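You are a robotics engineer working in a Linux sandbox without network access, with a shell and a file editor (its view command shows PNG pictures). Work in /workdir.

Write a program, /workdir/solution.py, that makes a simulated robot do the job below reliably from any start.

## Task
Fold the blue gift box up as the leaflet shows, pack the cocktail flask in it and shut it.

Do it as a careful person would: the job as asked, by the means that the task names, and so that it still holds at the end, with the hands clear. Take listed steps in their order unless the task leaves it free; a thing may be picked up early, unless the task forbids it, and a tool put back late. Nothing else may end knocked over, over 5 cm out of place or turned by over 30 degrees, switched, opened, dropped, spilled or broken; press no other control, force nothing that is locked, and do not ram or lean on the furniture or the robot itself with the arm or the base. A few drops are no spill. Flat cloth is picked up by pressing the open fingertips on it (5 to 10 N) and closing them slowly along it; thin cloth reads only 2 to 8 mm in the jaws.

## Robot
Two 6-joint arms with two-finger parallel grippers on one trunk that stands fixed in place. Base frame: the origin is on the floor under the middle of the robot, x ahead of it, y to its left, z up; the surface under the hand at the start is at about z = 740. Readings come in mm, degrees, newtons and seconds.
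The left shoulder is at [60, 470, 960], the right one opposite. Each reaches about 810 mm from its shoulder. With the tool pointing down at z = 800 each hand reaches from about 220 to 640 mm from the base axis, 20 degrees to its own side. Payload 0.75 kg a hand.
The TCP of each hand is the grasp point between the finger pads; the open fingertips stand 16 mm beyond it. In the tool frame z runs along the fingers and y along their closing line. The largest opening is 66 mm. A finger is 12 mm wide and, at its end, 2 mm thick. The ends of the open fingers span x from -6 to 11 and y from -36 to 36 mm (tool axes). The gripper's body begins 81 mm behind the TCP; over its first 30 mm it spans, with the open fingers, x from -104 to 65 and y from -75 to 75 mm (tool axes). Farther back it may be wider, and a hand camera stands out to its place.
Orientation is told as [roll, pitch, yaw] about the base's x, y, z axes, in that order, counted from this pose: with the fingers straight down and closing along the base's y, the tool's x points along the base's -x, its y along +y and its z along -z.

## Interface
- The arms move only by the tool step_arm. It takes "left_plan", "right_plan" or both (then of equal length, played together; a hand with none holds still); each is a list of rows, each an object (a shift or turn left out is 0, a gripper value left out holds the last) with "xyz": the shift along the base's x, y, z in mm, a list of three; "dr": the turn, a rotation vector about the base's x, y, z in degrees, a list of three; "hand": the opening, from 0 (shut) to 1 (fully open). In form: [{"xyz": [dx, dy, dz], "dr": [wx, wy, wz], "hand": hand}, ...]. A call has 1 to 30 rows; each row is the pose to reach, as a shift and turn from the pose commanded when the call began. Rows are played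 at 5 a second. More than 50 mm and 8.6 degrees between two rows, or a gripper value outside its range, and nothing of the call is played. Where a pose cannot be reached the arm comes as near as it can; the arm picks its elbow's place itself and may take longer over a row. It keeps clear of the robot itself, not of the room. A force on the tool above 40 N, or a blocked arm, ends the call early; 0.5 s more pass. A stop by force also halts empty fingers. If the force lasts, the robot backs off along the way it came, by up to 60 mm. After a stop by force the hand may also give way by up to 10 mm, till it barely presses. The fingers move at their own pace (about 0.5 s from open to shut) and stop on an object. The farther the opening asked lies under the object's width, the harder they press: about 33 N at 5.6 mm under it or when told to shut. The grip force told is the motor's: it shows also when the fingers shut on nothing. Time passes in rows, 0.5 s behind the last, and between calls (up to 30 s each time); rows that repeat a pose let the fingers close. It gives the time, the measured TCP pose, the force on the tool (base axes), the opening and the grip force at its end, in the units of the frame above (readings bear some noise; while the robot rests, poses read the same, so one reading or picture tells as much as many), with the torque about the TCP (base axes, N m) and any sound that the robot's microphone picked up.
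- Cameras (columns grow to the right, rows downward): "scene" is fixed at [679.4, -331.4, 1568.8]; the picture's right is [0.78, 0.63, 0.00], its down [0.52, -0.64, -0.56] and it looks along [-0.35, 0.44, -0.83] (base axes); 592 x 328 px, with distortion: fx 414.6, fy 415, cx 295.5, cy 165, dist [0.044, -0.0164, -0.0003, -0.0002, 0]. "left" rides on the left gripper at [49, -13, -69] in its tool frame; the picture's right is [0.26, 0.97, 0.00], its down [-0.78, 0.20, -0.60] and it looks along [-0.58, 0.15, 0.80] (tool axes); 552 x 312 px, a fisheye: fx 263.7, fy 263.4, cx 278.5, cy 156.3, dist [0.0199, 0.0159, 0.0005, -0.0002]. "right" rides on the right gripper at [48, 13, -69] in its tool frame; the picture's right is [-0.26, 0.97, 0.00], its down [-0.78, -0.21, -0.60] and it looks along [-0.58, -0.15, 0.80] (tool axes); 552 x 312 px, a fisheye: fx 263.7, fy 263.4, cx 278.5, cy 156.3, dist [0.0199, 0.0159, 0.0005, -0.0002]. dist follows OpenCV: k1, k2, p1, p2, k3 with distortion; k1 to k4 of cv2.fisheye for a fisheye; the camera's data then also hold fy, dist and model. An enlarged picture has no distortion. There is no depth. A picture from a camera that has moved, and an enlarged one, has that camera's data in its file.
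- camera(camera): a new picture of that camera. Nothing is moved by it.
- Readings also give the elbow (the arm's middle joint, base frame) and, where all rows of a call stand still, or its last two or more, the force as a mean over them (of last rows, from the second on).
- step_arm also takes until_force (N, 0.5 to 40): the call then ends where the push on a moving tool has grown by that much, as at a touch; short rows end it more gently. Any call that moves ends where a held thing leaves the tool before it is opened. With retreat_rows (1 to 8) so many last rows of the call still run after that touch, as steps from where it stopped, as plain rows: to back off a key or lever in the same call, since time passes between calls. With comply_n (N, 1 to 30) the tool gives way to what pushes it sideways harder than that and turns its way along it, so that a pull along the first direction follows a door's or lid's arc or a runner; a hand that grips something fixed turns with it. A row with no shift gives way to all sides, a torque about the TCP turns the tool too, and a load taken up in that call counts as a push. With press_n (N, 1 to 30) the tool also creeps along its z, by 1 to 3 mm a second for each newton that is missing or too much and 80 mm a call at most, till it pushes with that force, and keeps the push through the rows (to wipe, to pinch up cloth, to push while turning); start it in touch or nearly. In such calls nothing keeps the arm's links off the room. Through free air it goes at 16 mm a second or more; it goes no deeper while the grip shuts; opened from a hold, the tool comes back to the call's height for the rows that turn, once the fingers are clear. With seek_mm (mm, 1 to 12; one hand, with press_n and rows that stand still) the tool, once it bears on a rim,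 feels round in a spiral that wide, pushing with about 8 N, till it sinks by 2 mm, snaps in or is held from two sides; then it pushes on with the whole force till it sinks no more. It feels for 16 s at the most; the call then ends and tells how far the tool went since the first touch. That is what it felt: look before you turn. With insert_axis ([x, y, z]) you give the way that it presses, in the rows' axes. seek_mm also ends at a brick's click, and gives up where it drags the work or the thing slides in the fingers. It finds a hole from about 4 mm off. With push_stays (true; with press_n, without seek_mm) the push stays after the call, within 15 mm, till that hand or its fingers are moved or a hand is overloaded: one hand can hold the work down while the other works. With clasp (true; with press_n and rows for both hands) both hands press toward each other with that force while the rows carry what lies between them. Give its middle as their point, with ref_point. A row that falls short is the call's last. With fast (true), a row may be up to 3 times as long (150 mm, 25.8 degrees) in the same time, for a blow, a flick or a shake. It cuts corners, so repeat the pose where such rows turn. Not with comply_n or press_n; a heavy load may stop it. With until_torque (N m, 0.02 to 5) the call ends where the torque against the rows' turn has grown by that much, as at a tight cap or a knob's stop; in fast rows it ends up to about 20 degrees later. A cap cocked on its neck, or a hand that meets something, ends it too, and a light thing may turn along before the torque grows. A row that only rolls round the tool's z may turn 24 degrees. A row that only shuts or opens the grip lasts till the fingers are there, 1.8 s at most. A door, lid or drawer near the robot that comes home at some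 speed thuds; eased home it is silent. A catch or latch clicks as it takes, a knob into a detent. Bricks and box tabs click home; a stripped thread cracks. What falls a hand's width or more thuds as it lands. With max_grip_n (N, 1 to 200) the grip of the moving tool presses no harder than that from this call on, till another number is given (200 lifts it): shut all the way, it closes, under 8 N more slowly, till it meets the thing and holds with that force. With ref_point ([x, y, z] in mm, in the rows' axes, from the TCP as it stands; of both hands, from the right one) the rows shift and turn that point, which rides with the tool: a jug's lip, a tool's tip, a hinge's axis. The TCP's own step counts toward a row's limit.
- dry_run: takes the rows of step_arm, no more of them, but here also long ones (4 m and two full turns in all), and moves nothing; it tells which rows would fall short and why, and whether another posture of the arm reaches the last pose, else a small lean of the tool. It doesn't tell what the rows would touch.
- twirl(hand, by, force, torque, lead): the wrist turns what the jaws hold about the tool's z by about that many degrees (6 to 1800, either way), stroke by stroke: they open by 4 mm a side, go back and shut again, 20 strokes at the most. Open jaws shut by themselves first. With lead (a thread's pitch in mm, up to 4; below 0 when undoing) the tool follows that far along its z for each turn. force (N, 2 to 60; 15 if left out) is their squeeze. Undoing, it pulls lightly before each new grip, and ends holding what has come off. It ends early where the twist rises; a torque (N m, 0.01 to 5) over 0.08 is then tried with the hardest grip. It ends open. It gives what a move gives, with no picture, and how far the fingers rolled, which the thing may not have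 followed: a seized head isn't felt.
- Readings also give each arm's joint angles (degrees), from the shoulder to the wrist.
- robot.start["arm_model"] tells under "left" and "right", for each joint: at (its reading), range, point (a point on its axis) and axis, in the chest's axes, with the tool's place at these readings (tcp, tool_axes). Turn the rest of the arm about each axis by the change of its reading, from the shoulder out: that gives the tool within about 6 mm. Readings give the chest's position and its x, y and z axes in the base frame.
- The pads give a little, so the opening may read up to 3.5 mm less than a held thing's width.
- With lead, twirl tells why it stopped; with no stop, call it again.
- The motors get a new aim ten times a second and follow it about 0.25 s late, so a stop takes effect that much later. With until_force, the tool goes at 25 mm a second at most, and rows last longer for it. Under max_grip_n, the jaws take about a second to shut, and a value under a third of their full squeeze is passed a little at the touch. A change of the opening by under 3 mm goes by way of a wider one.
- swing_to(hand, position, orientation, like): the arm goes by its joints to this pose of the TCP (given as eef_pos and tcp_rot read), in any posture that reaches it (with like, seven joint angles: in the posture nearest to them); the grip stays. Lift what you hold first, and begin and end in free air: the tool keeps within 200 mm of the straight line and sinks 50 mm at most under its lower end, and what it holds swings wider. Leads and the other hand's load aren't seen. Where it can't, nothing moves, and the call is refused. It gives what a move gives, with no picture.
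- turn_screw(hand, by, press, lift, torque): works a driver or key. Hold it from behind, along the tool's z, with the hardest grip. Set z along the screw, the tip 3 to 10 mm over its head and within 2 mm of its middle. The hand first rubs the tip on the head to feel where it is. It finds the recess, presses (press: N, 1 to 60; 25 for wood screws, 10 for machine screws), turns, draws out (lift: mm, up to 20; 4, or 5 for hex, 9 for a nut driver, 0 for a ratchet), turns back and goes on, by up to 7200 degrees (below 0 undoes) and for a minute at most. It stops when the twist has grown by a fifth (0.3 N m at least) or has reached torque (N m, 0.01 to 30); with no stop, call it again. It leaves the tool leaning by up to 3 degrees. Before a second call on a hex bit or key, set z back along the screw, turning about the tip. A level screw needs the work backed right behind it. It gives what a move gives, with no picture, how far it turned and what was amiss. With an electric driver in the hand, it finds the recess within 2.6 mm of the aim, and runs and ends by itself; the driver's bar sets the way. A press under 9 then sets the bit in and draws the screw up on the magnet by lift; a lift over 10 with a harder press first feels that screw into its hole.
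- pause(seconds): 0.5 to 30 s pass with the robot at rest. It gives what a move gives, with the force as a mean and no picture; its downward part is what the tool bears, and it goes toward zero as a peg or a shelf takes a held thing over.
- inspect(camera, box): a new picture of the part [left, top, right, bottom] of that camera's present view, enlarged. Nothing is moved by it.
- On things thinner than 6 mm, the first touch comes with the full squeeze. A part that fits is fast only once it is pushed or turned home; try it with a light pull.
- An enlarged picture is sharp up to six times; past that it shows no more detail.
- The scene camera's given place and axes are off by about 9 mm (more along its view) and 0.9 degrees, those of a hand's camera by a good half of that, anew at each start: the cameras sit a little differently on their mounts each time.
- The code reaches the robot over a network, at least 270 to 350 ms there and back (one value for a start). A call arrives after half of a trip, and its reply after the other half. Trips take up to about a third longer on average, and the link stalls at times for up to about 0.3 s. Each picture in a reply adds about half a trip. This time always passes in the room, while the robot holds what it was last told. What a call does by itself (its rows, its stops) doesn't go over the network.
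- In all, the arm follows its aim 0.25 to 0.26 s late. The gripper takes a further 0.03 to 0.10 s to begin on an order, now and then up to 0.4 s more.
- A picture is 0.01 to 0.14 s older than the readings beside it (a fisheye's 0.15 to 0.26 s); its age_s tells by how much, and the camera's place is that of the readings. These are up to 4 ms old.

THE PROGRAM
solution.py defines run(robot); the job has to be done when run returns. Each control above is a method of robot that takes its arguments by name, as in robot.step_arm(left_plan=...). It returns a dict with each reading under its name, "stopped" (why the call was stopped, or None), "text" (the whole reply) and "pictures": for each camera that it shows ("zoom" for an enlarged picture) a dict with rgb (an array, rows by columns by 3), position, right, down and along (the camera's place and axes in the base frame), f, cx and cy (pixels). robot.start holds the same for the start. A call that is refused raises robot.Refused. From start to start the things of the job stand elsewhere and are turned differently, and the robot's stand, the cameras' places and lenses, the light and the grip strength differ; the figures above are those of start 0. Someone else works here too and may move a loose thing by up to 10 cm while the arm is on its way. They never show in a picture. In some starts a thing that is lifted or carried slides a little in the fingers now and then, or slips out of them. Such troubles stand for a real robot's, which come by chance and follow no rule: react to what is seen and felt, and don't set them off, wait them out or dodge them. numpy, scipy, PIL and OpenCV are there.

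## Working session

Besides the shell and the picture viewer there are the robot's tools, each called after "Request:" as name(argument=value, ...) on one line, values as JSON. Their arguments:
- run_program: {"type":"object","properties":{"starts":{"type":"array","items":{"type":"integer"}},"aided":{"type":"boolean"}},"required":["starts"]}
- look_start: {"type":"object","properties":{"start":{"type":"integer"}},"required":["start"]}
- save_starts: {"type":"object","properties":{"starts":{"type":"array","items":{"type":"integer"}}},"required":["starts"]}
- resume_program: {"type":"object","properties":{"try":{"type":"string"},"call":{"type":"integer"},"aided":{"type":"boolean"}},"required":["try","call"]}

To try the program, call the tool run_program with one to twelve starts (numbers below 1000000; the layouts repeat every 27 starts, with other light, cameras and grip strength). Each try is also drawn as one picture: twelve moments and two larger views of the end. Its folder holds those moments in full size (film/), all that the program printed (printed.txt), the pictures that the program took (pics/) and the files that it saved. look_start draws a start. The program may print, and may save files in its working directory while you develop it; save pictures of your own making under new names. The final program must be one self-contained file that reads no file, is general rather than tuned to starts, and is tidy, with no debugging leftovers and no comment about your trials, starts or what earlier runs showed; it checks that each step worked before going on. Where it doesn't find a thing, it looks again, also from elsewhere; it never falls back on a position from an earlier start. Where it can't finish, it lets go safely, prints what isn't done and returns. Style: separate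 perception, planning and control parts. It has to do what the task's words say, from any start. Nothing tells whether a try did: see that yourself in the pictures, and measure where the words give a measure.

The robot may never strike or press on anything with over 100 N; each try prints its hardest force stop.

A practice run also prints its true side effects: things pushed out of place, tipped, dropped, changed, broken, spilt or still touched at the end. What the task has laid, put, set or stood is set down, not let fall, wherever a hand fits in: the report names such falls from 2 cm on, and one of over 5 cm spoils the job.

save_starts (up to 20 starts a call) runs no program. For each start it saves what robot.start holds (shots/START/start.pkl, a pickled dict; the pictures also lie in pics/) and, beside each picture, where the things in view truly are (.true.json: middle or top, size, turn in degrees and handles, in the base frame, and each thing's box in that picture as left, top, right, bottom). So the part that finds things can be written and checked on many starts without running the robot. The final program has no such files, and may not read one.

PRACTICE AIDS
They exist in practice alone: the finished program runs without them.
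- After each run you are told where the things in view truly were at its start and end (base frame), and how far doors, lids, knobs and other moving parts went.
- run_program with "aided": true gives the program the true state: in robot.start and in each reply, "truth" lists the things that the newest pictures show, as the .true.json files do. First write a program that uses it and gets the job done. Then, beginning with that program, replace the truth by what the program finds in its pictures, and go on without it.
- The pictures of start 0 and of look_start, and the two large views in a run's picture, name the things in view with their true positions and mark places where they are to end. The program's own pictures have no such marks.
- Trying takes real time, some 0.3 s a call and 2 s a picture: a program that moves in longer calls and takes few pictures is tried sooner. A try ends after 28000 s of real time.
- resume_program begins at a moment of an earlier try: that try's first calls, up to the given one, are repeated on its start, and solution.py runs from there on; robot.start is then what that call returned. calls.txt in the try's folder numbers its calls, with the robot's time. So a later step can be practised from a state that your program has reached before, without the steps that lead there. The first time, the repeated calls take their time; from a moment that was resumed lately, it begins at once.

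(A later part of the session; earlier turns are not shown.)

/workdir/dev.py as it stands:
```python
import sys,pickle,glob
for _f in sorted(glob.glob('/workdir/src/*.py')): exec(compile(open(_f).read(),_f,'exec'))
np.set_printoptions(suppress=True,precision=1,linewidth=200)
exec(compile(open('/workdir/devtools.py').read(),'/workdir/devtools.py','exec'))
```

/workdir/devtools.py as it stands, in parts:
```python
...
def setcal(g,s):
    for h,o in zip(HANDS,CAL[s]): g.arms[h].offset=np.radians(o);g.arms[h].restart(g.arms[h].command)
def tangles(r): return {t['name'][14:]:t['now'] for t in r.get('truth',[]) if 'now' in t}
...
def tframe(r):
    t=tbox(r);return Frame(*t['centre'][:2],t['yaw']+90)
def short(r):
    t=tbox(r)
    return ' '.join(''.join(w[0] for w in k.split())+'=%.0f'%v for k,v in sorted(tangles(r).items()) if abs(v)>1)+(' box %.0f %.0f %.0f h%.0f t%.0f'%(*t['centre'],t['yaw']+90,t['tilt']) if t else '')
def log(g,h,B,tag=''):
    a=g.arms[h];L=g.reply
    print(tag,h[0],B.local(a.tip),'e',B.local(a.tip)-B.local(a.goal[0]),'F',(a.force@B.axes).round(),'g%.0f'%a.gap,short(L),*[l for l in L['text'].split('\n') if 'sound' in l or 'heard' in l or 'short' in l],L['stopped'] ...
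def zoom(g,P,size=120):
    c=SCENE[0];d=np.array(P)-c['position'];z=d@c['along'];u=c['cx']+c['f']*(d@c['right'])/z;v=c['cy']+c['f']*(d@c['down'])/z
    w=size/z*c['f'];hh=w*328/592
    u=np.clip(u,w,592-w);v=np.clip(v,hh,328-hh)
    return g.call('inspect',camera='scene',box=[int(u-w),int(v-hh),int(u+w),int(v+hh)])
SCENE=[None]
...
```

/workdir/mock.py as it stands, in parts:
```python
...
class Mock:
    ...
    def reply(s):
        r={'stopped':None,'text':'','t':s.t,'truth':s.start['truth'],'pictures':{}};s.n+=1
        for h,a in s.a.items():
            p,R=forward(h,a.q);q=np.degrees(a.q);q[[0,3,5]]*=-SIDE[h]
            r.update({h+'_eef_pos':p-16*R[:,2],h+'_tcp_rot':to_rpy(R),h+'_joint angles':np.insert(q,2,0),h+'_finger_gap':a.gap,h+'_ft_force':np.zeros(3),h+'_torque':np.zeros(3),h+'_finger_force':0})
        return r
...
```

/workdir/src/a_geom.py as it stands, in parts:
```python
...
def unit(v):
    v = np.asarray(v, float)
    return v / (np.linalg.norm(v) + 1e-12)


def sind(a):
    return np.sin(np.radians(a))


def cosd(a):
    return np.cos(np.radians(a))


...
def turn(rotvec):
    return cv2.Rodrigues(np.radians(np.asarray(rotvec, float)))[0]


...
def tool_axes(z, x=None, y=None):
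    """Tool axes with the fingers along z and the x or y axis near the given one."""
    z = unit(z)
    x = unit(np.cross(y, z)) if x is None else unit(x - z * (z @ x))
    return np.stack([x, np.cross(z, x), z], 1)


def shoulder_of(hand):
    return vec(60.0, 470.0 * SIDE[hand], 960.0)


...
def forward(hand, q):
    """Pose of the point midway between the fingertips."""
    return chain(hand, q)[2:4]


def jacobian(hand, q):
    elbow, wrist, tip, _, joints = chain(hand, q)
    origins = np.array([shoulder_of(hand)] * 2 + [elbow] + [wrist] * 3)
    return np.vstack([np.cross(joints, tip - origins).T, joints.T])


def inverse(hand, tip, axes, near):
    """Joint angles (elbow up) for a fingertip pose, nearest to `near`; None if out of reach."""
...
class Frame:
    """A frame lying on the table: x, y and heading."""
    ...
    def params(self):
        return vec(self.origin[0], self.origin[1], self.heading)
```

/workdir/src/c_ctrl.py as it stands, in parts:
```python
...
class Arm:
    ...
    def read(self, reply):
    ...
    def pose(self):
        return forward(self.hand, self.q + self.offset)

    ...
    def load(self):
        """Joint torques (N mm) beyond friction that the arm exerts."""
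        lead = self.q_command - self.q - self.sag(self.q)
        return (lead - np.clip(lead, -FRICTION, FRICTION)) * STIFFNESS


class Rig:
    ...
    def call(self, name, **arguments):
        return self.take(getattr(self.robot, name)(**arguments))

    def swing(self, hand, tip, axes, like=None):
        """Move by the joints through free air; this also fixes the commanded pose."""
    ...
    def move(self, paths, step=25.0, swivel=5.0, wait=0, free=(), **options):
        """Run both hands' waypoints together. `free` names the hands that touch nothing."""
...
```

```bash
cd /workdir && head -8 runs/028_start25/printed.txt
cat > tmp/stiff.py <<'E'
exec(open('/workdir/dev.py').read())
np.set_printoptions(precision=2)
D=[]
for f in sys.argv[1:]: D+=pickle.load(open(f,'rb'))
for h in HANDS:
    a=Arm(h);X=[];Y=[];S=[]
    for d in D:
        if d['h']!=h: continue
        J=jacobian(h,d['q']).copy();ax=forward(h,d['q'])[1]
        J[:3]+=np.cross(J[3:].T,-16*ax[:,2]).T
        J[:3]/=1000
        Y.append(-J.T@np.r_[d['F'],d['T']]);X.append(d['qc']-d['q']);S.append(a.sag(d['q']))
    X,Y,S=map(np.array,(X,Y,S))
    for j in range(6):
        M=np.c_[X[:,j],S[:,j],np.ones(len(X))];c=np.linalg.lstsq(M,Y[:,j],rcond=None)[0]
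        print(h,j,c,'res %.3f'%np.std(M@c-Y[:,j]),'range',Y[:,j].min().round(2),Y[:,j].max().round(2))
E
python3 tmp/stiff.py runs/028_start25/log.pkl
```

```text
lbe down [51.3 -1.3  0.6] [-14.6  -1.4   2.6] F [-4. 20.] g66.0 0.2  box 365 58 742 h59 t0 
shut10 [49.9 -1.3  0.7] [-13.9  -1.5   2.5] F [-1. 23.] g63.8 8.8  box 365 58 742 h59 t0 
tilt5 [49.4 -1.5  8.3] [-13.7  -1.7   2.6] F [ 4. 26.] g63.4 8.3 lbe=10 box 365 58 742 h59 t0 
tilt10 [48.4 -1.7 13.1] [-13.5  -1.8   2.3] F [ 4. 28.] g62.8 8.2 lbe=16 box 365 58 742 h59 t0 
tilt16 [46.1 -2.1 19.3] [-13.6  -2.3   2.5] F [ 8. 29.] g62.0 8.4 lbe=24 box 365 58 742 h59 t0 
tilt22 [42.9 -2.1 24.7] [-13.6  -2.3   2.1] F [ 8. 31.] g60.8 8.9 lbe=32 box 365 58 742 h59 t0 
tilt30 [38.1 -2.4 31.3] [-13.4  -2.5   2.1] F [12. 32.] g59.2 8.6 lbe=43 box 365 58 742 h59 t0 
tilt38 [32.  -2.5 36.9] [-13.3  -2.7   2.3] F [15. 36.] g57.0 8.4 lbe=53 box 365 58 742 h59 t0 
left 0 [93.04  0.    0.  ] res 0.227 range -0.77 0.51
left 1 [ 180.86 -478.99   -3.74] res 1.232 range -1.52 12.12
left 2 [ 262.58 -501.28   -1.63] res 0.592 range -2.58 6.27
left 3 [  14.82 -233.48   -0.07] res 0.141 range -0.22 0.65
left 4 [  71.83 -903.84    0.28] res 1.232 range -6.49 2.09
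left 5 [ 1.23  0.   -0.01] res 0.050 range -0.12 0.06
right 0 [19.    0.   -0.09] res 0.206 range -0.7 0.38
right 1 [357.33 781.33  18.81] res 0.843 range -1.3 16.45
right 2 [  337.19 -1344.93    -7.87] res 0.858 range -3.47 10.15
right 3 [  55.36 -133.05    0.09] res 0.153 range -1.08 0.2
right 4 [    92.16 -11388.66      0.78] res 0.762 range -2.61 2.09
right 5 [ 1.63  0.   -0.02] res 0.025 range -0.09 0.04
```

```bash
cd /workdir && cat > tmp/stiff2.py <<'E'
exec(open('/workdir/dev.py').read())
np.set_printoptions(precision=2)
D=pickle.load(open(sys.argv[1],'rb'))
a=Arm('left')
for d in D[:22]:
    if d['h']!='left': continue
    h='left';J=jacobian(h,d['q']).copy();ax=forward(h,d['q'])[1]
    J[:3]+=np.cross(J[3:].T,-16*ax[:,2]).T;J[:3]/=1000
    print(np.degrees(d['qc']-d['q']-a.sag(d['q'])),-J.T@np.r_[d['F'],d['T']],d['F'],d['T'],np.degrees(d['q']-d['qg']))
print(np.degrees(d['q']))
E
python3 tmp/stiff2.py runs/028_start25/log.pkl
```

```text
[-0.15  0.77  0.51  0.03 -0.42 -0.11] [-0.33  1.35  1.29 -0.03  0.23  0.06] [ 1.6 -0.8  3.3] [0.1  0.13 0.05] [-0.01  0.01 -0.12  0.15  0.24 -0.09]
[ 0.    0.69  0.38  0.21 -0.08 -0.26] [ 0.07  1.21  1.37 -0.01  0.36 -0.01] [ 1.4 -1.9  2.4] [ 0.14  0.06 -0.01] [-0.04  0.08  0.08 -0.12 -0.24  0.11]
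[-0.08  0.77  0.32  0.52 -0.04 -0.68] [-0.    1.21  0.83 -0.11  0.05 -0.08] [ 0.7 -0.5  3.1] [ 0.17  0.07 -0.08] [ 0.25 -0.04  0.09 -0.34 -0.14  0.45]
[-0.13  2.5   1.32 -0.29  0.89 -0.19] [-0.08  9.31  6.27 -0.12  1.59 -0.1 ] [ 2.8 -2.7 20.3] [-0.36 -0.44 -0.08] [-0.02 -0.13  0.18  0.33  0.34 -0.37]
[-0.12  2.43  1.41 -0.36  0.78  0.01] [-0.46 10.02  5.86 -0.22  1.42 -0.04] [ 1.6  0.  22.6] [-0.59 -0.73 -0.02] [-0.02 -0.07  0.08  0.42  0.43 -0.56]
[-0.01  3.07  1.08 -0.24  0.58  0.15] [ 0.03 10.6   4.32 -0.08 -0.12 -0.11] [-2.4  3.  26.4] [-0.51 -0.79 -0.07] [ 0.02  0.07 -0.05  0.5   0.19 -0.53]
[-0.01  3.12  0.81  0.07  0.43  0.  ] [ 0.1  11.45  4.45  0.06 -0.65 -0.12] [-2.7  3.1 28.5] [-0.52 -0.79 -0.07] [ 0.02  0.03  0.15  0.47 -0.14 -0.39]
[0.08 3.22 0.62 0.13 0.03 0.16] [ 0.26 11.02  2.78  0.2  -2.08 -0.1 ] [-5.5  5.7 29.3] [-0.47 -0.69 -0.05] [-0.06 -0.07  0.27  0.74 -0.3  -0.56]
[ 0.07  3.09  0.7   0.49 -0.67 -0.  ] [ 0.35 11.63  2.52  0.46 -3.01 -0.02] [-6.3  6.  31.2] [-0.4  -0.59  0.03] [-0.05  0.06  0.11  0.7  -0.16 -0.4 ]
[ 0.28  3.21  0.39  0.46 -1.14  0.09] [ 0.4  11.37  1.02  0.54 -4.7  -0.03] [-8.6  8.6 32.5] [-0.25 -0.35  0.  ] [-0.27 -0.07  0.3   1.12 -0.42 -0.48]
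[ 0.34  3.4   0.04  0.65 -1.56 -0.17] [ 0.43 12.12  0.12  0.65 -6.49  0.02] [-10.9  11.1  36.1] [-0.06 -0.17  0.01] [-0.33 -0.26  0.54  1.29 -0.68 -0.28]
[52.38 18.   71.81  0.13 90.72 52.19]
```

```bash
cd /workdir && cat > tmp/explib.py <<'E'
exec(open('/workdir/dev.py').read())
L,R='left','right';up=vec(0,0,1)
class Hinge:
    def __init__(s,g,h,H,u,xs=1):
        B=tframe(g.reply);s.g,s.h,s.xs=g,h,xs;s.H=B(*H,0);s.u=B.dir(*u,0);s.A=g.arms[h]
    def W(s,a,x,z,which,gp=66,P=0,t=0,**k):
        RR=tool_axes(-s.u*sind(a)-up*cosd(a),y=s.u*s.xs)
        o=RR[:,1]*s.xs*gp/2;tip=s.H+s.u*x+up*z-which*o+t*np.cross(up,s.u)
        return Way(tip,RR,push=[0,0,-P],at=tip-o,**k)
    def tips(s):
        A=s.A;o=A.pose[1][:,1]*s.xs*A.gap/2
        return [vec((p-s.H)@s.u,(p-s.H)@np.cross(up,s.u),p[2]-740) for p in (A.tip+o,A.tip-o)]
    def lg(s,t):
        g,A=s.g,s.A
        print(t,*s.tips(),'F',vec(A.force@s.u,A.force[2]).round(),'g%.1f'%A.gap,g.reply[s.h+'_finger_force'],short(g.reply),g.reply['stopped'] or '',*[l for l in g.reply['text'].split('\n') if 'sound' in l or 'heard' in l])
    def pinch(s,Lf,N,P=24,phis=(5,20,38),quiet=True):
        g,h,W,A=s.g,s.h,s.W,s.A
        g.move({h:[W(3,Lf+4,70,1,gap=66)]},step=35,swivel=6,free=[h],max_grip_n=200)
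        g.move({h:[W(3,Lf+4,25,1)]},free=[h])
        g.move({h:[W(3,Lf+4,8,1)]},free=[h])
        x=Lf+4-66
        g.move({h:[W(2.3,x,4,-1),W(2.0,x,2.5,-1,rest=True),W(2.0,x,2.5,-1,P=P,rest=True,rows=3)]},step=4)
        g.move({h:W(2.0,x+1,2.5,-1,63,P=P,gap=40,rest=True,rows=5)},max_grip_n=N)
        x=s.tips()[1][0]
        for ph in phis:
            g.move({h:W(-ph,x,3,-1,A.gap-.5,P=P*(1-ph/150))},swivel=2.5)
            if A.gap<45: break
        s.lg('tilt%d'%ph)
        g.move({h:[W(-ph,x,3,-1,64,gap=66,rows=2),W(-ph,x,15,-1,64),W(-ph/2,x,70,-1,64)]},max_grip_n=200);s.lg('open')
def hold(g,h,P,lean=25,toward=None,force=18):
    A=g.arms[h];d=unit((shoulder_of(h)-P)*[1,1,0]) if toward is None else toward
    RR=tool_axes(-d*sind(lean)-up*cosd(lean),x=d)
    g.move({h:[Way(P+70*up,RR,gap=0)]},step=35,swivel=6,free=[h]);g.move({h:Way(P+14*up)},free=[h])
    g.move({h:[Way(P+4*up),Way(P+4*up,push=[0,0,-force],rest=True,rows=2)]},step=6)
E
cat > solution.py <<'E'
exec(open('/workdir/tmp/explib.py').read())
def run(robot):
    g=Rig(robot);setcal(g,25);B=tframe(robot.start);SCENE[0]=robot.start['pictures']['scene']
    g.swing(L,*g.arms[L].pose);g.swing(R,*g.arms[R].pose)
    g.move({R:Way(vec(350,-150,950))},free=[R])
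    E=Hinge(g,L,(72,85),(0,1));E.pinch(46.5,10)
    g.call('pause',seconds=10);E.lg('10s')
    B=tframe(g.reply);hold(g,R,B(65,-50,0))
    E=Hinge(g,L,(72,85),(0,1));W=E.W
    g.move({L:[W(35,58,50,1)]},swivel=6,free=[L]);g.move({L:[W(35,52,5,1)]},free=[L])
    g.move({L:[W(35,30,6,1),W(35,24,20,1)]},step=8);E.lg('push')
    def arc(a0,a1,r=32): return [W(35,r*cosd(a)+3*sind(a),1.5+r*sind(a)-3*cosd(a),1) for a in np.linspace(a0,a1,5)]
    for th,wait in((70,0),(90,0),(90,15),(110,0),(130,0),(155,0)):
        g.move({L:arc(50,th)},step=12)
        if wait: g.call('pause',seconds=wait)
        E.lg('to%d'%th)
        g.move({L:arc(th,35)},step=12);E.lg('back')
    g.call('pause',seconds=20);E.lg('20s')
    zoom(g,B(0,0,20),200)
E
python3 mock.py 25 | tail -3
```

```text
tilt5 [69.5 -6.1 -8.4] [ 29.9  -6.1 -14.1] F [0. 0.] g40.0 0  box 365 58 741 h59 t0 
open [78.7 -0.  72.8] [12.7 -0.  69.9] F [0. 0.] g66.0 0  box 365 58 741 h59 t0 
10s [78.7 -0.  72.8] [12.7 -0.  69.9] F [0. 0.] g66.0 0  box 365 58 741 h59 t0 Traceback (most recent call last):
  File "/workdir/mock.py", line 43, in <module>
    m=Mock(st);runpy.run_path(sys.argv[2] if len(sys.argv)>2 else '/workdir/solution.py')['run'](m);print('MOCK done: %d calls %.0f s'%(m.n,m.t))
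               ~~~~~~~~~~~~~~~~~~~~~~~~~~~~~~~~~~~~~~~~~~~~~~~~~~~~~~~~~~~~~~~~~~~~~~~~~~~~~~~~~^^^
  File "/workdir/solution.py", line 10, in run
    g.move({L:[W(35,58,50,1)]},swivel=6,free=[L]);g.move({L:[W(35,52,5,1)]},free=[L])
    ~~~~~~^^^^^^^^^^^^^^^^^^^^^^^^^^^^^^^^^^^^^^^
  File "/workdir/devtools.py", line 29, in _rmove
    r=_move(g,*a,**k)
  File "/workdir/src/c_ctrl.py", line 158, in move
    commands = arm.commands(part, hand in free)
  File "/workdir/src/c_ctrl.py", line 78, in commands
    q = self.joints_for(tip, axes, last)
  File "/workdir/src/c_ctrl.py", line 71, in joints_for
    raise Trouble("the %s arm cannot reach %s" % (self.hand, np.round(tip)))
<run_path>.Trouble: the left arm cannot reach [303. 179. 809.]
```

```bash
cd /workdir && python3 - <<'E'
s=open('tmp/explib.py').read()
s=s.replace("P=0,t=0,**k):\n        RR=tool_axes(-s.u*sind(a)-up*cosd(a),y=s.u*s.xs)","P=0,t=0,side=0,**k):\n        RR=tool_axes(-s.u*sind(a)-up*cosd(a),y=s.u*s.xs);RR=turn(RR[:,1]*s.xs*side)@RR")
open('tmp/explib.py','w').write(s)
s=open('solution.py').read()
s=s.replace("W=E.W","W=lambda *a,**k:E.W(*a,side=SD,**k)").replace("def run","SD=22\ndef run").replace("W(35,","W(30,")
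open('solution.py','w').write(s)
E
python3 mock.py 25 | tail -3; python3 - <<'E'
import pickle,numpy as np
np.set_printoptions(precision=0,suppress=True)
D=pickle.load(open('/tmp/mock_start25/log.pkl','rb'))
for d in D[-12:-6]: print(d['h'],np.degrees(d['q']))
E
```

```text
back [27.9  0.  17.5] [-29.3   0.   50.5] F [0. 0.] g66.0 0  box 365 58 741 h59 t0 
20s [27.9  0.  17.5] [-29.3   0.   50.5] F [0. 0.] g66.0 0  box 365 58 741 h59 t0 
MOCK done: 32 calls 101 s
left [-38.  21. 127. -93.  16.  -5.]
right [57. 68. 43. -3. 50. -3.]
left [ -39.   20.  134. -115.   17.   17.]
right [57. 68. 43. -3. 50. -3.]
left [-38.  23. 124. -92.  16.  -6.]
right [57. 68. 43. -3. 50. -3.]
```

Request:
run_program(starts=[25], aided=true)

```text
start 25: the program ran to its end; ended at 113 s after 34 calls; force stops 0; side effects: w box back is still touched; picture: runs/029_start25/film.png
truly, at the start (base frame, mm): blue gift box middle [365.0, 58.0, 741.0], turned -31.0 degrees; cocktail flask middle [637.0, 93.0, 752.0], turned -133.0 degrees; blue gift box inside top [367.0, 61.0, 743.0], turned -31.0 degrees; blue gift box left lid wing middle [363.0, 238.0, 741.0], turned to 0.0 degrees (shut 90.0, open 0.0); blue gift box lid middle [444.0, 188.0, 741.0], turned to -0.0 degrees (shut 90.0, open 0.0); blue gift box tuck flap middle [482.0, 249.0, 741.0], turned to -0.0 degrees (shut 90.0, open 0.0); blue gift box left back ear middle [313.0, 178.0, 741.0], turned to 0.0 degrees (shut 90.0, open 0.0); blue gift box back wall middle [405.0, 124.0, 741.0], turned to -0.0 degrees (shut 90.0, open 0.0); blue gift box right front ear middle [417.0, -62.0, 741.0], turned to -0.0 degrees (shut 90.0, open 0.0); blue gift box front wall middle [325.0, -8.0, 741.0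], turned to 0.0 degrees (shut 90.0, open 0.0); leaflet middle [544.0, 420.0, 873.0], turned -36.0 degrees; blue gift box right lid wing middle [526.0, 139.0, 741.0], turned to 0.0 degrees (shut 90.0, open 0.0); blue gift box left outer wall middle [268.0, 117.0, 741.0], turned to -0.0 degrees (shut 90.0, open 0.0); blue gift box left wall top middle [243.0, 132.0, 741.0], turned to -0.0 degrees (shut 90.0, open 0.0); blue gift box right outer wall middle [463.0, -1.0, 741.0], turned to -0.0 degrees (shut 90.0, open 0.0); blue gift box right back ear middle [496.0, 67.0, 741.0], turned to 0.0 degrees (shut 90.0, open 0.0)
truly, at the end (base frame, mm): blue gift box middle [369.0, 52.0, 742.0], turned -31.0 degrees; cocktail flask middle [637.0, 93.0, 752.0], turned -133.0 degrees; blue gift box inside top [371.0, 55.0, 743.0], turned -31.0 degrees; blue gift box left back ear middle [332.0, 163.0, 763.0], turned to 80.6 degrees (shut 90.0, open 0.0); blue gift box back wall middle [409.0, 118.0, 741.0], turned to 0.1 degrees (shut 90.0, open 0.0); blue gift box right back ear middle [499.0, 61.0, 742.0], turned to 0.3 degrees (shut 90.0, open 0.0); blue gift box right outer wall middle [466.0, -7.0, 742.0], turned to 0.2 degrees (shut 90.0, open 0.0); blue gift box left lid wing middle [367.0, 233.0, 742.0], turned to 0.3 degrees (shut 90.0, open 0.0); blue gift box left outer wall middle [271.0, 111.0, 742.0], turned to 0.1 degrees (shut 90.0, open 0.0); blue gift box left wall top middle [246.0, 126.0, 742.0], turned to -0.0 degrees (shut 90.0, open 0.0); blue gift box right lid wing middle [530.0, 134.0, 742.0], turned to 0.2 degrees (shut 90.0, open 0.0); blue gift box right wall top middle [491.0, -22.0, 742.0], turned to -0.0 degrees (shut 90.0, open 0.0); blue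 gift box lid middle [448.0, 182.0, 742.0], turned to 0.0 degrees (shut 90.0, open 0.0); blue gift box left inner wall middle [223.0, 141.0, 742.0], turned to -0.0 degrees (shut 90.0, open 0.0); blue gift box right inner wall middle [515.0, -37.0, 742.0], turned to -0.0 degrees (shut 90.0, open 0.0); blue gift box front wall middle [329.0, -13.0, 742.0], turned to -0.0 degrees (shut 90.0, open 0.0)
truly, parts that move: blue gift box left lid wing turns from 90 (shut) to 0 (open) degrees: 0 at the start, 0 to 0.4 on the way, 0.3 at the end; blue gift box lid turns from 90 (shut) to 0 (open) degrees: -0 at the start, -0 to 0.1 on the way, 0 at the end; blue gift box tuck flap turns from 90 (shut) to 0 (open) degrees: -0 at the start, -0 to -0 on the way, -0 at the end; blue gift box left back ear turns from 90 (shut) to 0 (open) degrees: 0 at the start, 0 to 155.2 on the way, 80.6 at the end; blue gift box back wall turns from 90 (shut) to 0 (open) degrees: -0 at the start, -0 to 0.1 on the way, 0.1 at the end; blue gift box right front ear turns from 90 (shut) to 0 (open) degrees: -0 at the start, -0 to -0 on the way, -0 at the end; blue gift box front wall turns from 90 (shut) to 0 (open) degrees: 0 at the start, 0 to 0 on the way, -0 at the end; blue gift box right lid wing turns from 90 (shut) to 0 (open) degrees: 0 at the start, 0 to 0.2 on the way, 0.2 at the end
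tilt38 [35.  -1.9 35.1] [-6.4 -1.5  2.7] F [12. 24.] g52.6 7.1 lbe=50 box 364 59 742 h59 t0 
open [49.2  0.5 92.4] [-13.2   0.2  71. ] F [-10.  -4.] g66.0 0.0 lbe=21 box 370 53 742 h59 t0 
10s [50.1  0.3 92.9] [-12.4   0.1  71.6] F [-6. -3.] g66.0 0.0 lbe=21 box 370 53 742 h59 t0 
push [24.3  0.2 19.5] [-32.9  -0.   52.4] F [ 1. -5.] g66.0 0.1 lbe=48 box 369 53 742 h59 t0 
to70 [15.2  0.8 29.6] [-42.2   0.6  62.1] F [ 2. -6.] g66.0 0.1 lbe=68 box 369 53 742 h59 t0 
back [27.8  0.7 17.4] [-29.3   0.2  50.4] F [-1.  3.] g66.0 0.1 lbe=44 box 369 53 742 h59 t0 
to90 [ 3.8  1.4 32.6] [-53.5   1.1  65.3] F [8. 3.] g66.0 0.2 lbe=91 box 369 53 742 h59 t0 
back [27.4  0.7 17. ] [-29.7   0.6  50.2] F [-2.  2.] g66.0 0.1 lbe=45 box 369 53 742 h59 t0 
to90 [ 1.9  1.3 33. ] [-55.4   1.   65.8] F [4. 2.] g66.0 0.0 lbe=94 box 369 52 742 h59 t0 
back [27.3  0.7 18. ] [-29.7   0.4  51.2] F [-2.  2.] g66.0 0.1 lbe=55 box 369 52 742 h59 t0 
to110 [-7.1  1.2 31.6] [-64.5   0.7  64.3] F [8. 3.] g66.0 0.1 lbe=111 box 369 52 742 h59 t0 
back [28.4  0.9 16.6] [-28.7   0.4  49.6] F [-0.  2.] g66.0 0.1 lbe=59 box 369 52 742 h59 t0 
to130 [-16.8   1.7  27.3] [-74.    1.4  60.1] F [7. 4.] g66.0 0.1 lbe=131 box 369 52 742 h59 t0 
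back [27.7 -0.1 17.3] [-29.5  -0.5  50.2] F [-1.  3.] g66.0 0.1 lbe=67 box 369 52 742 h59 t0 
to155 [-27.4   1.6  17.9] [-84.6   1.3  50.9] F [7. 5.] g66.0 0.0 lbe=155 box 369 52 742 h59 t0 
back [27.6  0.3 16.9] [-29.5  -0.2  49.9] F [-2.  3.] g66.0 0.1 lbe=81 box 369 52 742 h59 t0 
20s [30.7  0.8 14.8] [-26.7   0.2  47.3] F [0. 1.] g66.0 0.1 lbe=81 box 369 52 742 h59 t0
```

```bash
cd /workdir
cat tmp/maps.py; python3 - <<'E'
import json
for s in range(27):
    T={t['name']:t for t in json.load(open('/workdir/shots/%d/pics/000_scene.true.json'%s))['things']}
    b=T.get('blue gift box');f=T.get('cocktail flask');l=T.get('leaflet')
    print(s,*[(round(t['centre'][0]),round(t['centre'][1]),round(t['yaw']+o)) if t else None for t,o in((b,90),(f,0),(l,0))])
E
```

```text
import sys;sys.path.insert(0,'.')
from vis0 import *
ims=[]
for s in range(27):
    d=pickle.load(open(f'shots/{s}/start.pkl','rb'));c=d['pictures']['scene']
    S=.27;gx=np.arange(900,0,-1/S);gy=np.arange(650,-500,-1/S);GX,GY=np.meshgrid(gx,gy,indexing='ij')
    uv=proj(c,(np.dstack([GX,GY,GX*0+740])-c['position'])@camR(c)).astype('f4')
    im=cv2.remap(c['rgb'][...,::-1].copy(),uv[...,0],uv[...,1],cv2.INTER_LINEAR);im=cv2.convertScaleAbs(im,alpha=1.3)
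    px=lambda x,y:(int((650-y)*S),int((900-x)*S))
    for y in(470,-470): cv2.circle(im,px(60,y),int(600*S),(0,0,255),1)
    cv2.drawMarker(im,px(350,0),(0,255,255),0,8);cv2.line(im,px(180,600),px(180,-500),(255,255,255),1)
    cv2.putText(im,str(s),(5,20),0,.7,(0,255,255),2);ims.append(im)
ims+=[ims[0]*0]*3
cv2.imwrite('tmp/a.png',np.vstack([np.hstack(ims[i:i+6]) for i in range(0,30,6)]))
0 (323, 154, 8) (499, -77, 152) (484, 506, -38)
1 (377, 21, 27) (625, -81, 167) None
2 (345, 110, 76) (600, -119, -43) (659, 301, -53)
3 (307, 38, 62) (610, -123, 51) None
4 (302, 90, 26) (333, -138, 9) (648, 83, -109)
5 (441, 75, 142) (349, -243, 48) None
6 (337, 106, 44) (556, -93, 94) (601, 495, -37)
7 (268, 176, 76) (581, -93, 52) (540, 413, -46)
8 (328, 87, -4) (546, -92, -19) None
9 (314, 98, 4) (482, -138, -127) None
10 (313, 168, 52) (553, 86, 171) (620, 385, -43)
11 (276, 34, 42) (592, 53, 150) None
12 (350, 83, 29) (551, -80, 117) None
13 (295, 158, 79) (593, -15, -23) (613, 318, -60)
14 (423, 28, 66) (571, -138, 176) None
15 (355, 112, -4) (468, -98, -145) None
16 (351, 129, 10) (499, -113, -14) None
17 (354, 156, 18) (636, -67, 14) (641, 371, -41)
18 (293, 114, 19) (450, -79, -98) None
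19 (259, 261, 60) (527, -45, -171) (582, 395, -60)
20 (274, 130, 14) (482, -26, 131) None
21 (309, 55, 16) (491, -91, -29) None
22 (362, 147, -14) (416, -171, -66) None
23 (386, 81, 70) (343, -81, -53) None
24 (271, 159, 19) (505, -29, -20) (502, 543, -48)
25 (365, 58, 59) (637, 93, -133) (544, 420, -36)
26 (336, 86, 17) (500, -146, -11) None
```

```bash
cd /workdir && python3 tmp/maps.py
```

```text
(no output)
```

View /workdir/tmp/a.png

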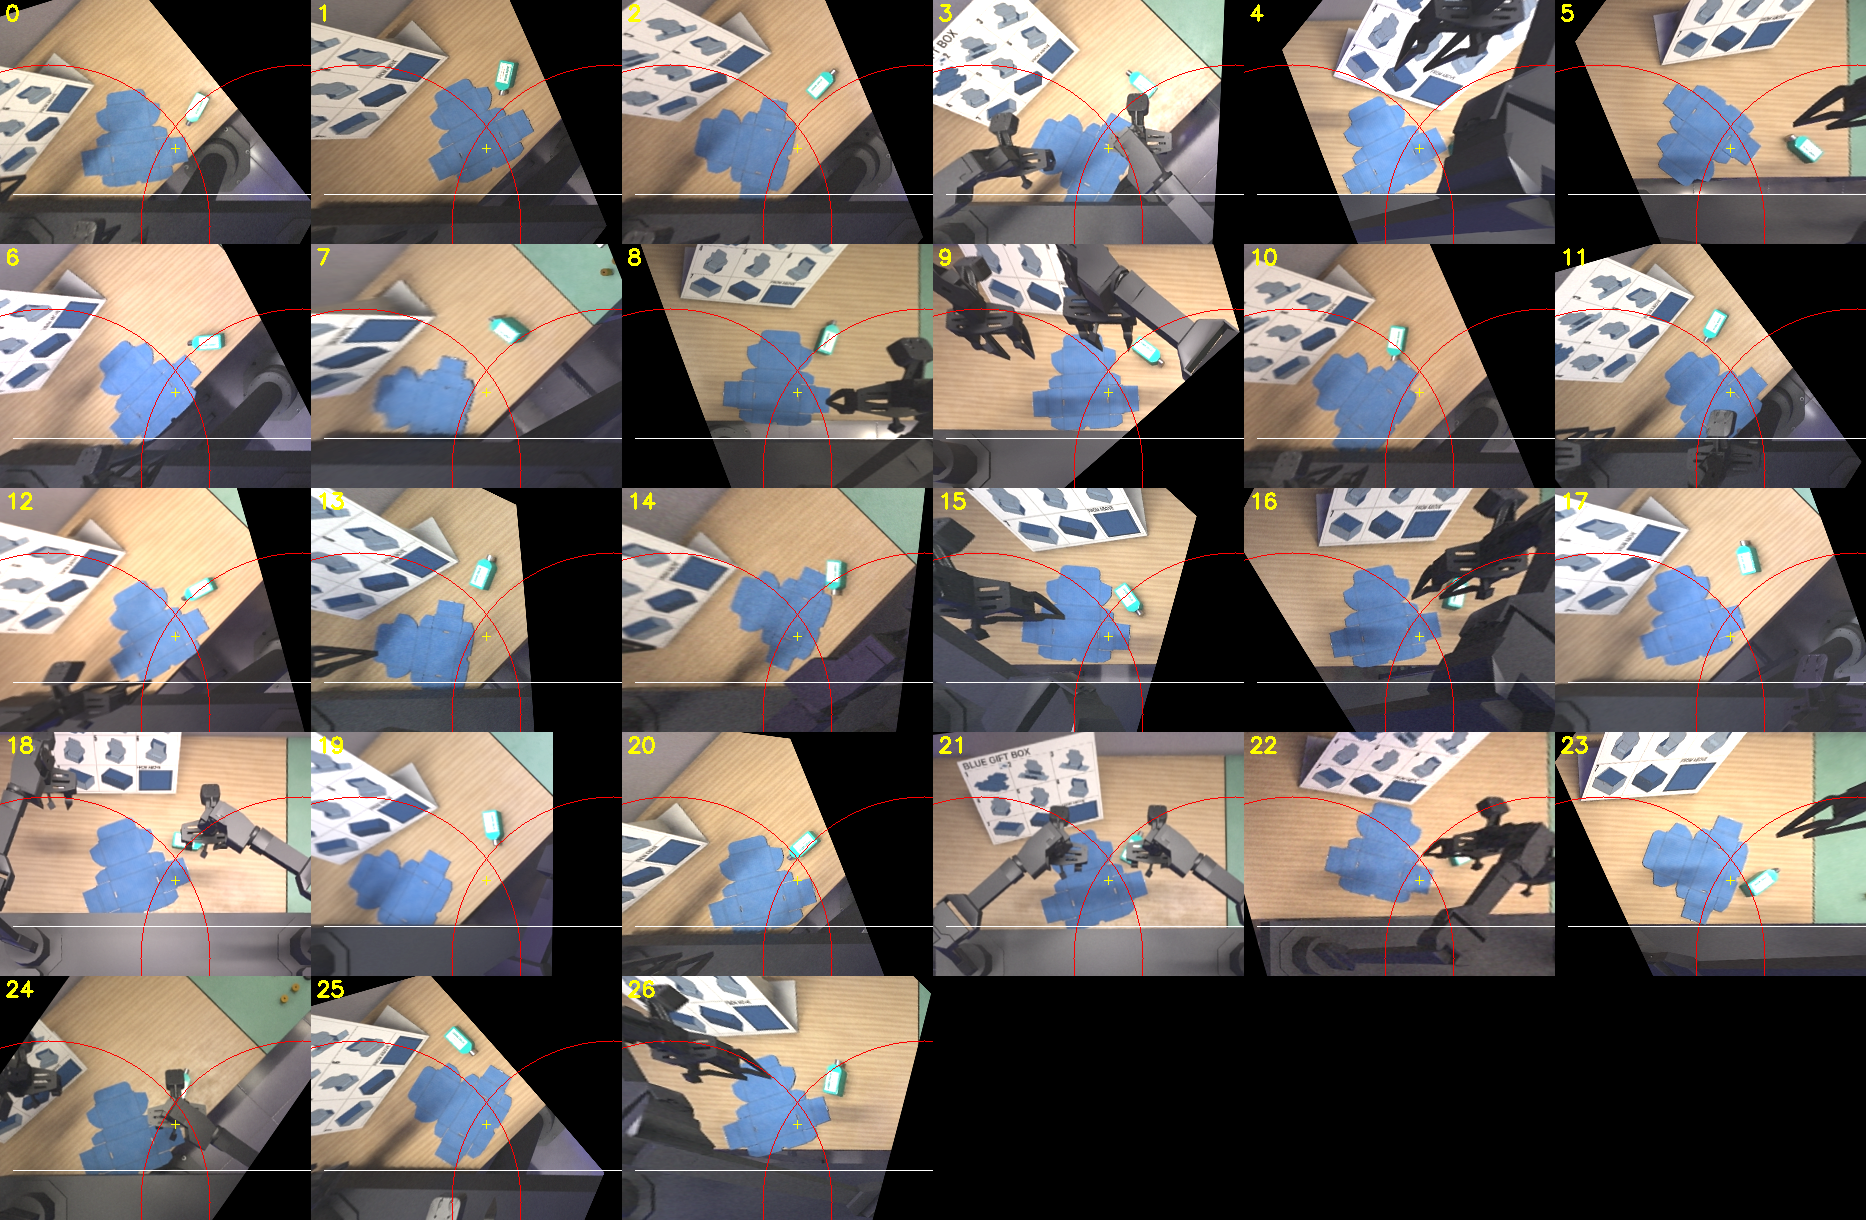

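```bash
cd /workdir
cat > solution.py <<'E'
exec(open('/workdir/tmp/explib.py').read())
def run(robot):
    g=Rig(robot);setcal(g,9);B=tframe(robot.start);SCENE[0]=robot.start['pictures']['scene']
    g.swing(L,*g.arms[L].pose);g.swing(R,*g.arms[R].pose)
    g.move({R:Way(vec(330,-250,980))},free=[R])
    def twist(X,Y,gap,T,P=14):
        B=tframe(g.reply);W=lambda F,z,**k:Way(F(X,Y,z),tool_axes(-up,y=F.dir(1,0,0)),**k)
        g.move({L:W(B,60,gap=gap)},step=35,swivel=6,free=[L]);g.move({L:W(B,12)},free=[L])
        g.move({L:[W(B,2.5),W(B,2.5,push=[0,0,-P],rows=2)]},step=6)
        g.move({L:W(T,2.5,push=[0,0,-P])},step=10,swivel=3);print('twist',T.params(),g.arms[L].force,short(g.reply))
        g.move({L:[W(T,3),W(T,50)]})
    twist(0,80,66,Frame(330,110,24))
    twist(77,80,42,Frame(385,100,0))
    def again(E,Lf,th,N,phis,P=26,wait=0,shut=40):
        W,A=E.W,E.A;x=Lf*cosd(th)+4-66
        g.move({L:[W(3,x,70,-1,gap=66)]},step=35,swivel=6,free=[L],max_grip_n=200)
        g.move({L:[W(3,x,28,-1)]},free=[L]);g.move({L:[W(3,x,11,-1)]},free=[L])
        g.move({L:[W(2.3,x,4,-1),W(2.0,x,2.5,-1,rest=True),W(2.0,x,2.5,-1,P=P,rest=True,rows=3)]},step=4)
        g.move({L:W(2.0,x,2.5,-1,62,P=P,gap=shut,rest=True,rows=5)},max_grip_n=N);E.lg('shut')
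        x=E.tips()[1][0]
        for ph in phis:
            g.move({L:W(-ph,x,3,-1,A.gap-.5,P=P*(1-ph/150))},swivel=2.5);E.lg('t%d'%ph)
            if A.gap<shut+1: break
        if wait: g.move({L:W(-ph,x,3,-1,A.gap,P=P*(1-ph/150),rest=True)});g.call('pause',seconds=wait);E.lg('held')
        gp=A.gap
        g.move({L:[W(-ph,x,3,-1,gp,gap=gp+3.5,rows=2),W(-ph,x,10,-1,gp,gap=66,rows=2),W(-ph/2,x,70,-1,gp)]},max_grip_n=200);E.lg('open')
    for phis,wait,shut in(((6,11),12,40),((8,16,24,32),4,40),((8,16,24),0,20)):
        again(Hinge(g,L,(-51.5,45),(-1,0)),50.5,tangles(g.reply).get('front wall',0),13,phis,wait=wait,shut=shut)
    for phis,wait,shut in(((5,20,35),0,40),((8,16,24),0,20)):
        again(Hinge(g,L,(72,85),(0,1)),46.5,tangles(g.reply).get('left back ear',0),9,phis,wait=wait,shut=shut)
    zoom(g,B(0,0,20),200)
E
python3 mock.py 9 | tail -3
```

```text
twist [330. 110.  24.] [0. 0. 0.]  box 314 98 741 h4 t0
twist [385. 100.   0.] [0. 0. 0.]  box 314 98 741 h4 t0Traceback (most recent call last):
  File "/workdir/mock.py", line 43, in <module>
    m=Mock(st);runpy.run_path(sys.argv[2] if len(sys.argv)>2 else '/workdir/solution.py')['run'](m);print('MOCK done: %d calls %.0f s'%(m.n,m.t))
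               ~~~~~~~~~~~~~~~~~~~~~~~~~~~~~~~~~~~~~~~~~~~~~~~~~~~~~~~~~~~~~~~~~~~~~~~~~~~~~~~~~^^^
  File "/workdir/solution.py", line 28, in run
    again(Hinge(g,L,(-51.5,45),(-1,0)),50.5,tangles(g.reply).get('front wall',0),13,phis,wait=wait,shut=shut)
    ~~~~~^^^^^^^^^^^^^^^^^^^^^^^^^^^^^^^^^^^^^^^^^^^^^^^^^^^^^^^^^^^^^^^^^^^^^^^^^^^^^^^^^^^^^^^^^^^^^^^^^^^^
  File "/workdir/solution.py", line 16, in again
    g.move({L:[W(3,x,70,-1,gap=66)]},step=35,swivel=6,free=[L],max_grip_n=200)
    ~~~~~~^^^^^^^^^^^^^^^^^^^^^^^^^^^^^^^^^^^^^^^^^^^^^^^^^^^^^^^^^^^^^^^^^^^^
  File "/workdir/devtools.py", line 29, in _rmove
    r=_move(g,*a,**k)
  File "/workdir/src/c_ctrl.py", line 158, in move
    commands = arm.commands(part, hand in free)
  File "/workdir/src/c_ctrl.py", line 78, in commands
    q = self.joints_for(tip, axes, last)
  File "/workdir/src/c_ctrl.py", line 71, in joints_for
    raise Trouble("the %s arm cannot reach %s" % (self.hand, np.round(tip)))
<run_path>.Trouble: the left arm cannot reach [268. 143. 806.]
```

```bash
cd /workdir && python3 - <<'E'
s=open('tmp/explib.py').read()
s=s.replace("def __init__(s,g,h,H,u,xs=1):","def __init__(s,g,h,H,u,xs=None):").replace("s.A=g.arms[h]\n","""s.A=g.arms[h]
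        if xs is None: s.xs=min((1,-1),key=lambda k:abs(inverse(h,s.H-s.u*30+[0,0,50],tool_axes(-up*.9+unit(s.H-shoulder_of(h))*.1,y=s.u*k),vec(0,0,1.5,0,1,0))[5]))
""",1)
open('tmp/explib.py','w').write(s)
s=open('solution.py').read()
s=s.replace("y=F.dir(1,0,0)","y=F.dir(-1,0,0)")
open('solution.py','w').write(s)
E
python3 mock.py 9 | tail -3;  python3 - <<'E'
import pickle,numpy as np
np.set_printoptions(precision=0,suppress=True)
D=pickle.load(open('/tmp/mock_start9/log.pkl','rb'))
for d in D[::14]: print(d['h'],np.degrees(d['q']))
E
```

```text
t8 [ 48.8  13.5 -13.1] [ 29.   13.4 -16.4] F [0. 0.] g20.0 0  box 314 98 741 h4 t0 
open [63.1  0.1 73. ] [-2.8  0.1 68.4] F [0. 0.] g66.0 0  box 314 98 741 h4 t0 
MOCK done: 53 calls 110 s
left [-51.  11.  85.  -0.  84. -51.]
left [ -43.   34.  100.    5.   47. -138.]
left [-64.  30. 116.   6.  37.  18.]
left [-65.  27. 115.   9.  38.  17.]
left [-65.  24. 115.   9.  40.  17.]
left [-40.  29. 107.   1.  43. -42.]
left [-40.  29. 107.   1.  43. -42.]
```

Request:
run_program(starts=[9], aided=true)

```text
start 9: the program crashed; ended at 24 s after 13 calls; force stops 0; side effects: none; picture: runs/030_start9/film.png
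truly, at the start (base frame, mm): blue gift box middle [314.0, 98.0, 741.0], turned -86.0 degrees; cocktail flask middle [482.0, -138.0, 752.0], turned -127.0 degrees; blue gift box inside top [318.0, 98.0, 743.0], turned -86.0 degrees; blue gift box right inner wall middle [324.0, -73.0, 741.0], turned to 0.0 degrees (shut 90.0, open 0.0); blue gift box right wall top middle [322.0, -45.0, 741.0], turned to -0.0 degrees (shut 90.0, open 0.0); blue gift box right outer wall middle [321.0, -16.0, 741.0], turned to -0.0 degrees (shut 90.0, open 0.0); blue gift box left outer wall middle [307.0, 212.0, 741.0], turned to -0.0 degrees (shut 90.0, open 0.0); blue gift box right back ear middle [396.0, -5.0, 741.0], turned to 0.0 degrees (shut 90.0, open 0.0); blue gift box back wall middle [391.0, 102.0, 741.0], turned to -0.0 degrees (shut 90.0, open 0.0); blue gift box left back ear middle [382.0, 209.0, 741.0], turned to 0.0 degrees (shut 90.0, open 0.0); blue gift box left wall top middle [305.0, 240.0, 741.0], turned to -0.0 degrees (shut 90.0, open 0.0); blue gift box front wall middle [237.0, 93.0, 741.0], turned to 0.0 degrees (shut 90.0, open 0.0); blue gift box left front ear middle [231.0, 200.0, 741.0], turned to -0.0 degrees (shut 90.0, open 0.0); blue gift box right front ear middle [245.0, -14.0, 741.0], turned to -0.0 degrees (shut 90.0, open 0.0); blue gift box left inner wall middle [303.0, 268.0, 741.0], turned to 0.0 degrees (shut 90.0, open 0.0); blue gift box lid middle [466.0, 107.0, 741.0], turned to -0.0 degrees (shut 90.0, open 0.0)
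truly, at the end (base frame, mm): blue gift box middle [376.0, 94.0, 742.0], turned -91.0 degrees; cocktail flask middle [482.0, -138.0, 752.0], turned -127.0 degrees; blue gift box inside top [380.0, 94.0, 743.0], turned -91.0 degrees; blue gift box left back ear middle [454.0, 199.0, 742.0], turned to 0.7 degrees (shut 90.0, open 0.0); blue gift box left lid wing middle [532.0, 185.0, 742.0], turned to 0.8 degrees (shut 90.0, open 0.0); blue gift box left outer wall middle [379.0, 208.0, 742.0], turned to 0.1 degrees (shut 90.0, open 0.0); blue gift box back wall middle [453.0, 92.0, 742.0], turned to -0.0 degrees (shut 90.0, open 0.0); blue gift box left wall top middle [380.0, 237.0, 742.0], turned to 0.0 degrees (shut 90.0, open 0.0); blue gift box lid middle [528.0, 90.0, 742.0], turned to 0.3 degrees (shut 90.0, open 0.0); blue gift box left inner wall middle [380.0, 265.0, 742.0], turned to 0.0 degrees (shut 90.0, open 0.0); blue gift box left front ear middle [303.0, 203.0, 742.0], turned to 0.0 degrees (shut 90.0, open 0.0); blue gift box tuck flap middle [600.0, 88.0, 742.0], turned to 0.0 degrees (shut 90.0, open 0.0); blue gift box front wall middle [299.0, 96.0, 742.0], turned to 0.1 degrees (shut 90.0, open 0.0); blue gift box right lid wing middle [527.0, -5.0, 742.0], turned to 0.0 degrees (shut 90.0, open 0.0); blue gift box right back ear middle [449.0, -15.0, 742.0], turned to 0.2 degrees (shut 90.0, open 0.0); blue gift box right outer wall middle [373.0, -20.0, 742.0], turned to -0.0 degrees (shut 90.0, open 0.0)
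truly, parts that move: blue gift box right inner wall turns from 90 (shut) to 0 (open) degrees: 0 at the start, 0 to 0 on the way, 0 at the end; blue gift box right wall top turns from 90 (shut) to 0 (open) degrees: -0 at the start, -0 to -0 on the way, -0 at the end; blue gift box right outer wall turns from 90 (shut) to 0 (open) degrees: -0 at the start, -0.1 to -0 on the way, -0 at the end; blue gift box left outer wall turns from 90 (shut) to 0 (open) degrees: -0 at the start, -0 to 0.1 on the way, 0.1 at the end; blue gift box right back ear turns from 90 (shut) to 0 (open) degrees: 0 at the start, 0 to 0.2 on the way, 0.2 at the end; blue gift box back wall turns from 90 (shut) to 0 (open) degrees: -0 at the start, -0 to -0 on the way, -0 at the end; blue gift box left back ear turns from 90 (shut) to 0 (open) degrees: 0 at the start, 0 to 0.7 on the way, 0.7 at the end; blue gift box left wall top turns from 90 (shut) to 0 (open) degrees: -0 at the start, -0 to -0 on the way, 0 at the end
twist [330. 110.  24.] [ 5.7 -6.2  3.6]  box 316 102 741 h9 t0
twist [385. 100.   0.] [-12.7   6.   22.9]  box 374 93 742 h-1 t0
Traceback (most recent call last):
  File "solution.py", line 28, in run
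    again(Hinge(g,L,(-51.5,45),(-1,0)),50.5,tangles(g.reply).get('front wall',0),13,phis,wait=wait,shut=shut)
    ~~~~~^^^^^^^^^^^^^^^^^^^^^^^^^^^^^^^^^^^^^^^^^^^^^^^^^^^^^^^^^^^^^^^^^^^^^^^^^^^^^^^^^^^^^^^^^^^^^^^^^^^^
  File "solution.py", line 16, in again
    g.move({L:[W(3,x,70,-1,gap=66)]},step=35,swivel=6,free=[L],max_grip_n=200)
    ~~~~~~^^^^^^^^^^^^^^^^^^^^^^^^^^^^^^^^^^^^^^^^^^^^^^^^^^^^^^^^^^^^^^^^^^^^
  File "/workdir/devtools.py", line 29, in _rmove
    r=_move(g,*a,**k)
  File "/workdir/src/c_ctrl.py", line 158, in move
    commands = arm.commands(part, hand in free)
  File "/workdir/src/c_ctrl.py", line 78, in commands
    q = self.joints_for(tip, axes, last)
  File "/workdir/src/c_ctrl.py", line 71, in joints_for
    raise Trouble("the %s arm cannot reach %s" % (self.hand, np.round(tip)))
<run_path>.Trouble: the left arm cannot reach [420. 169. 795.]
```

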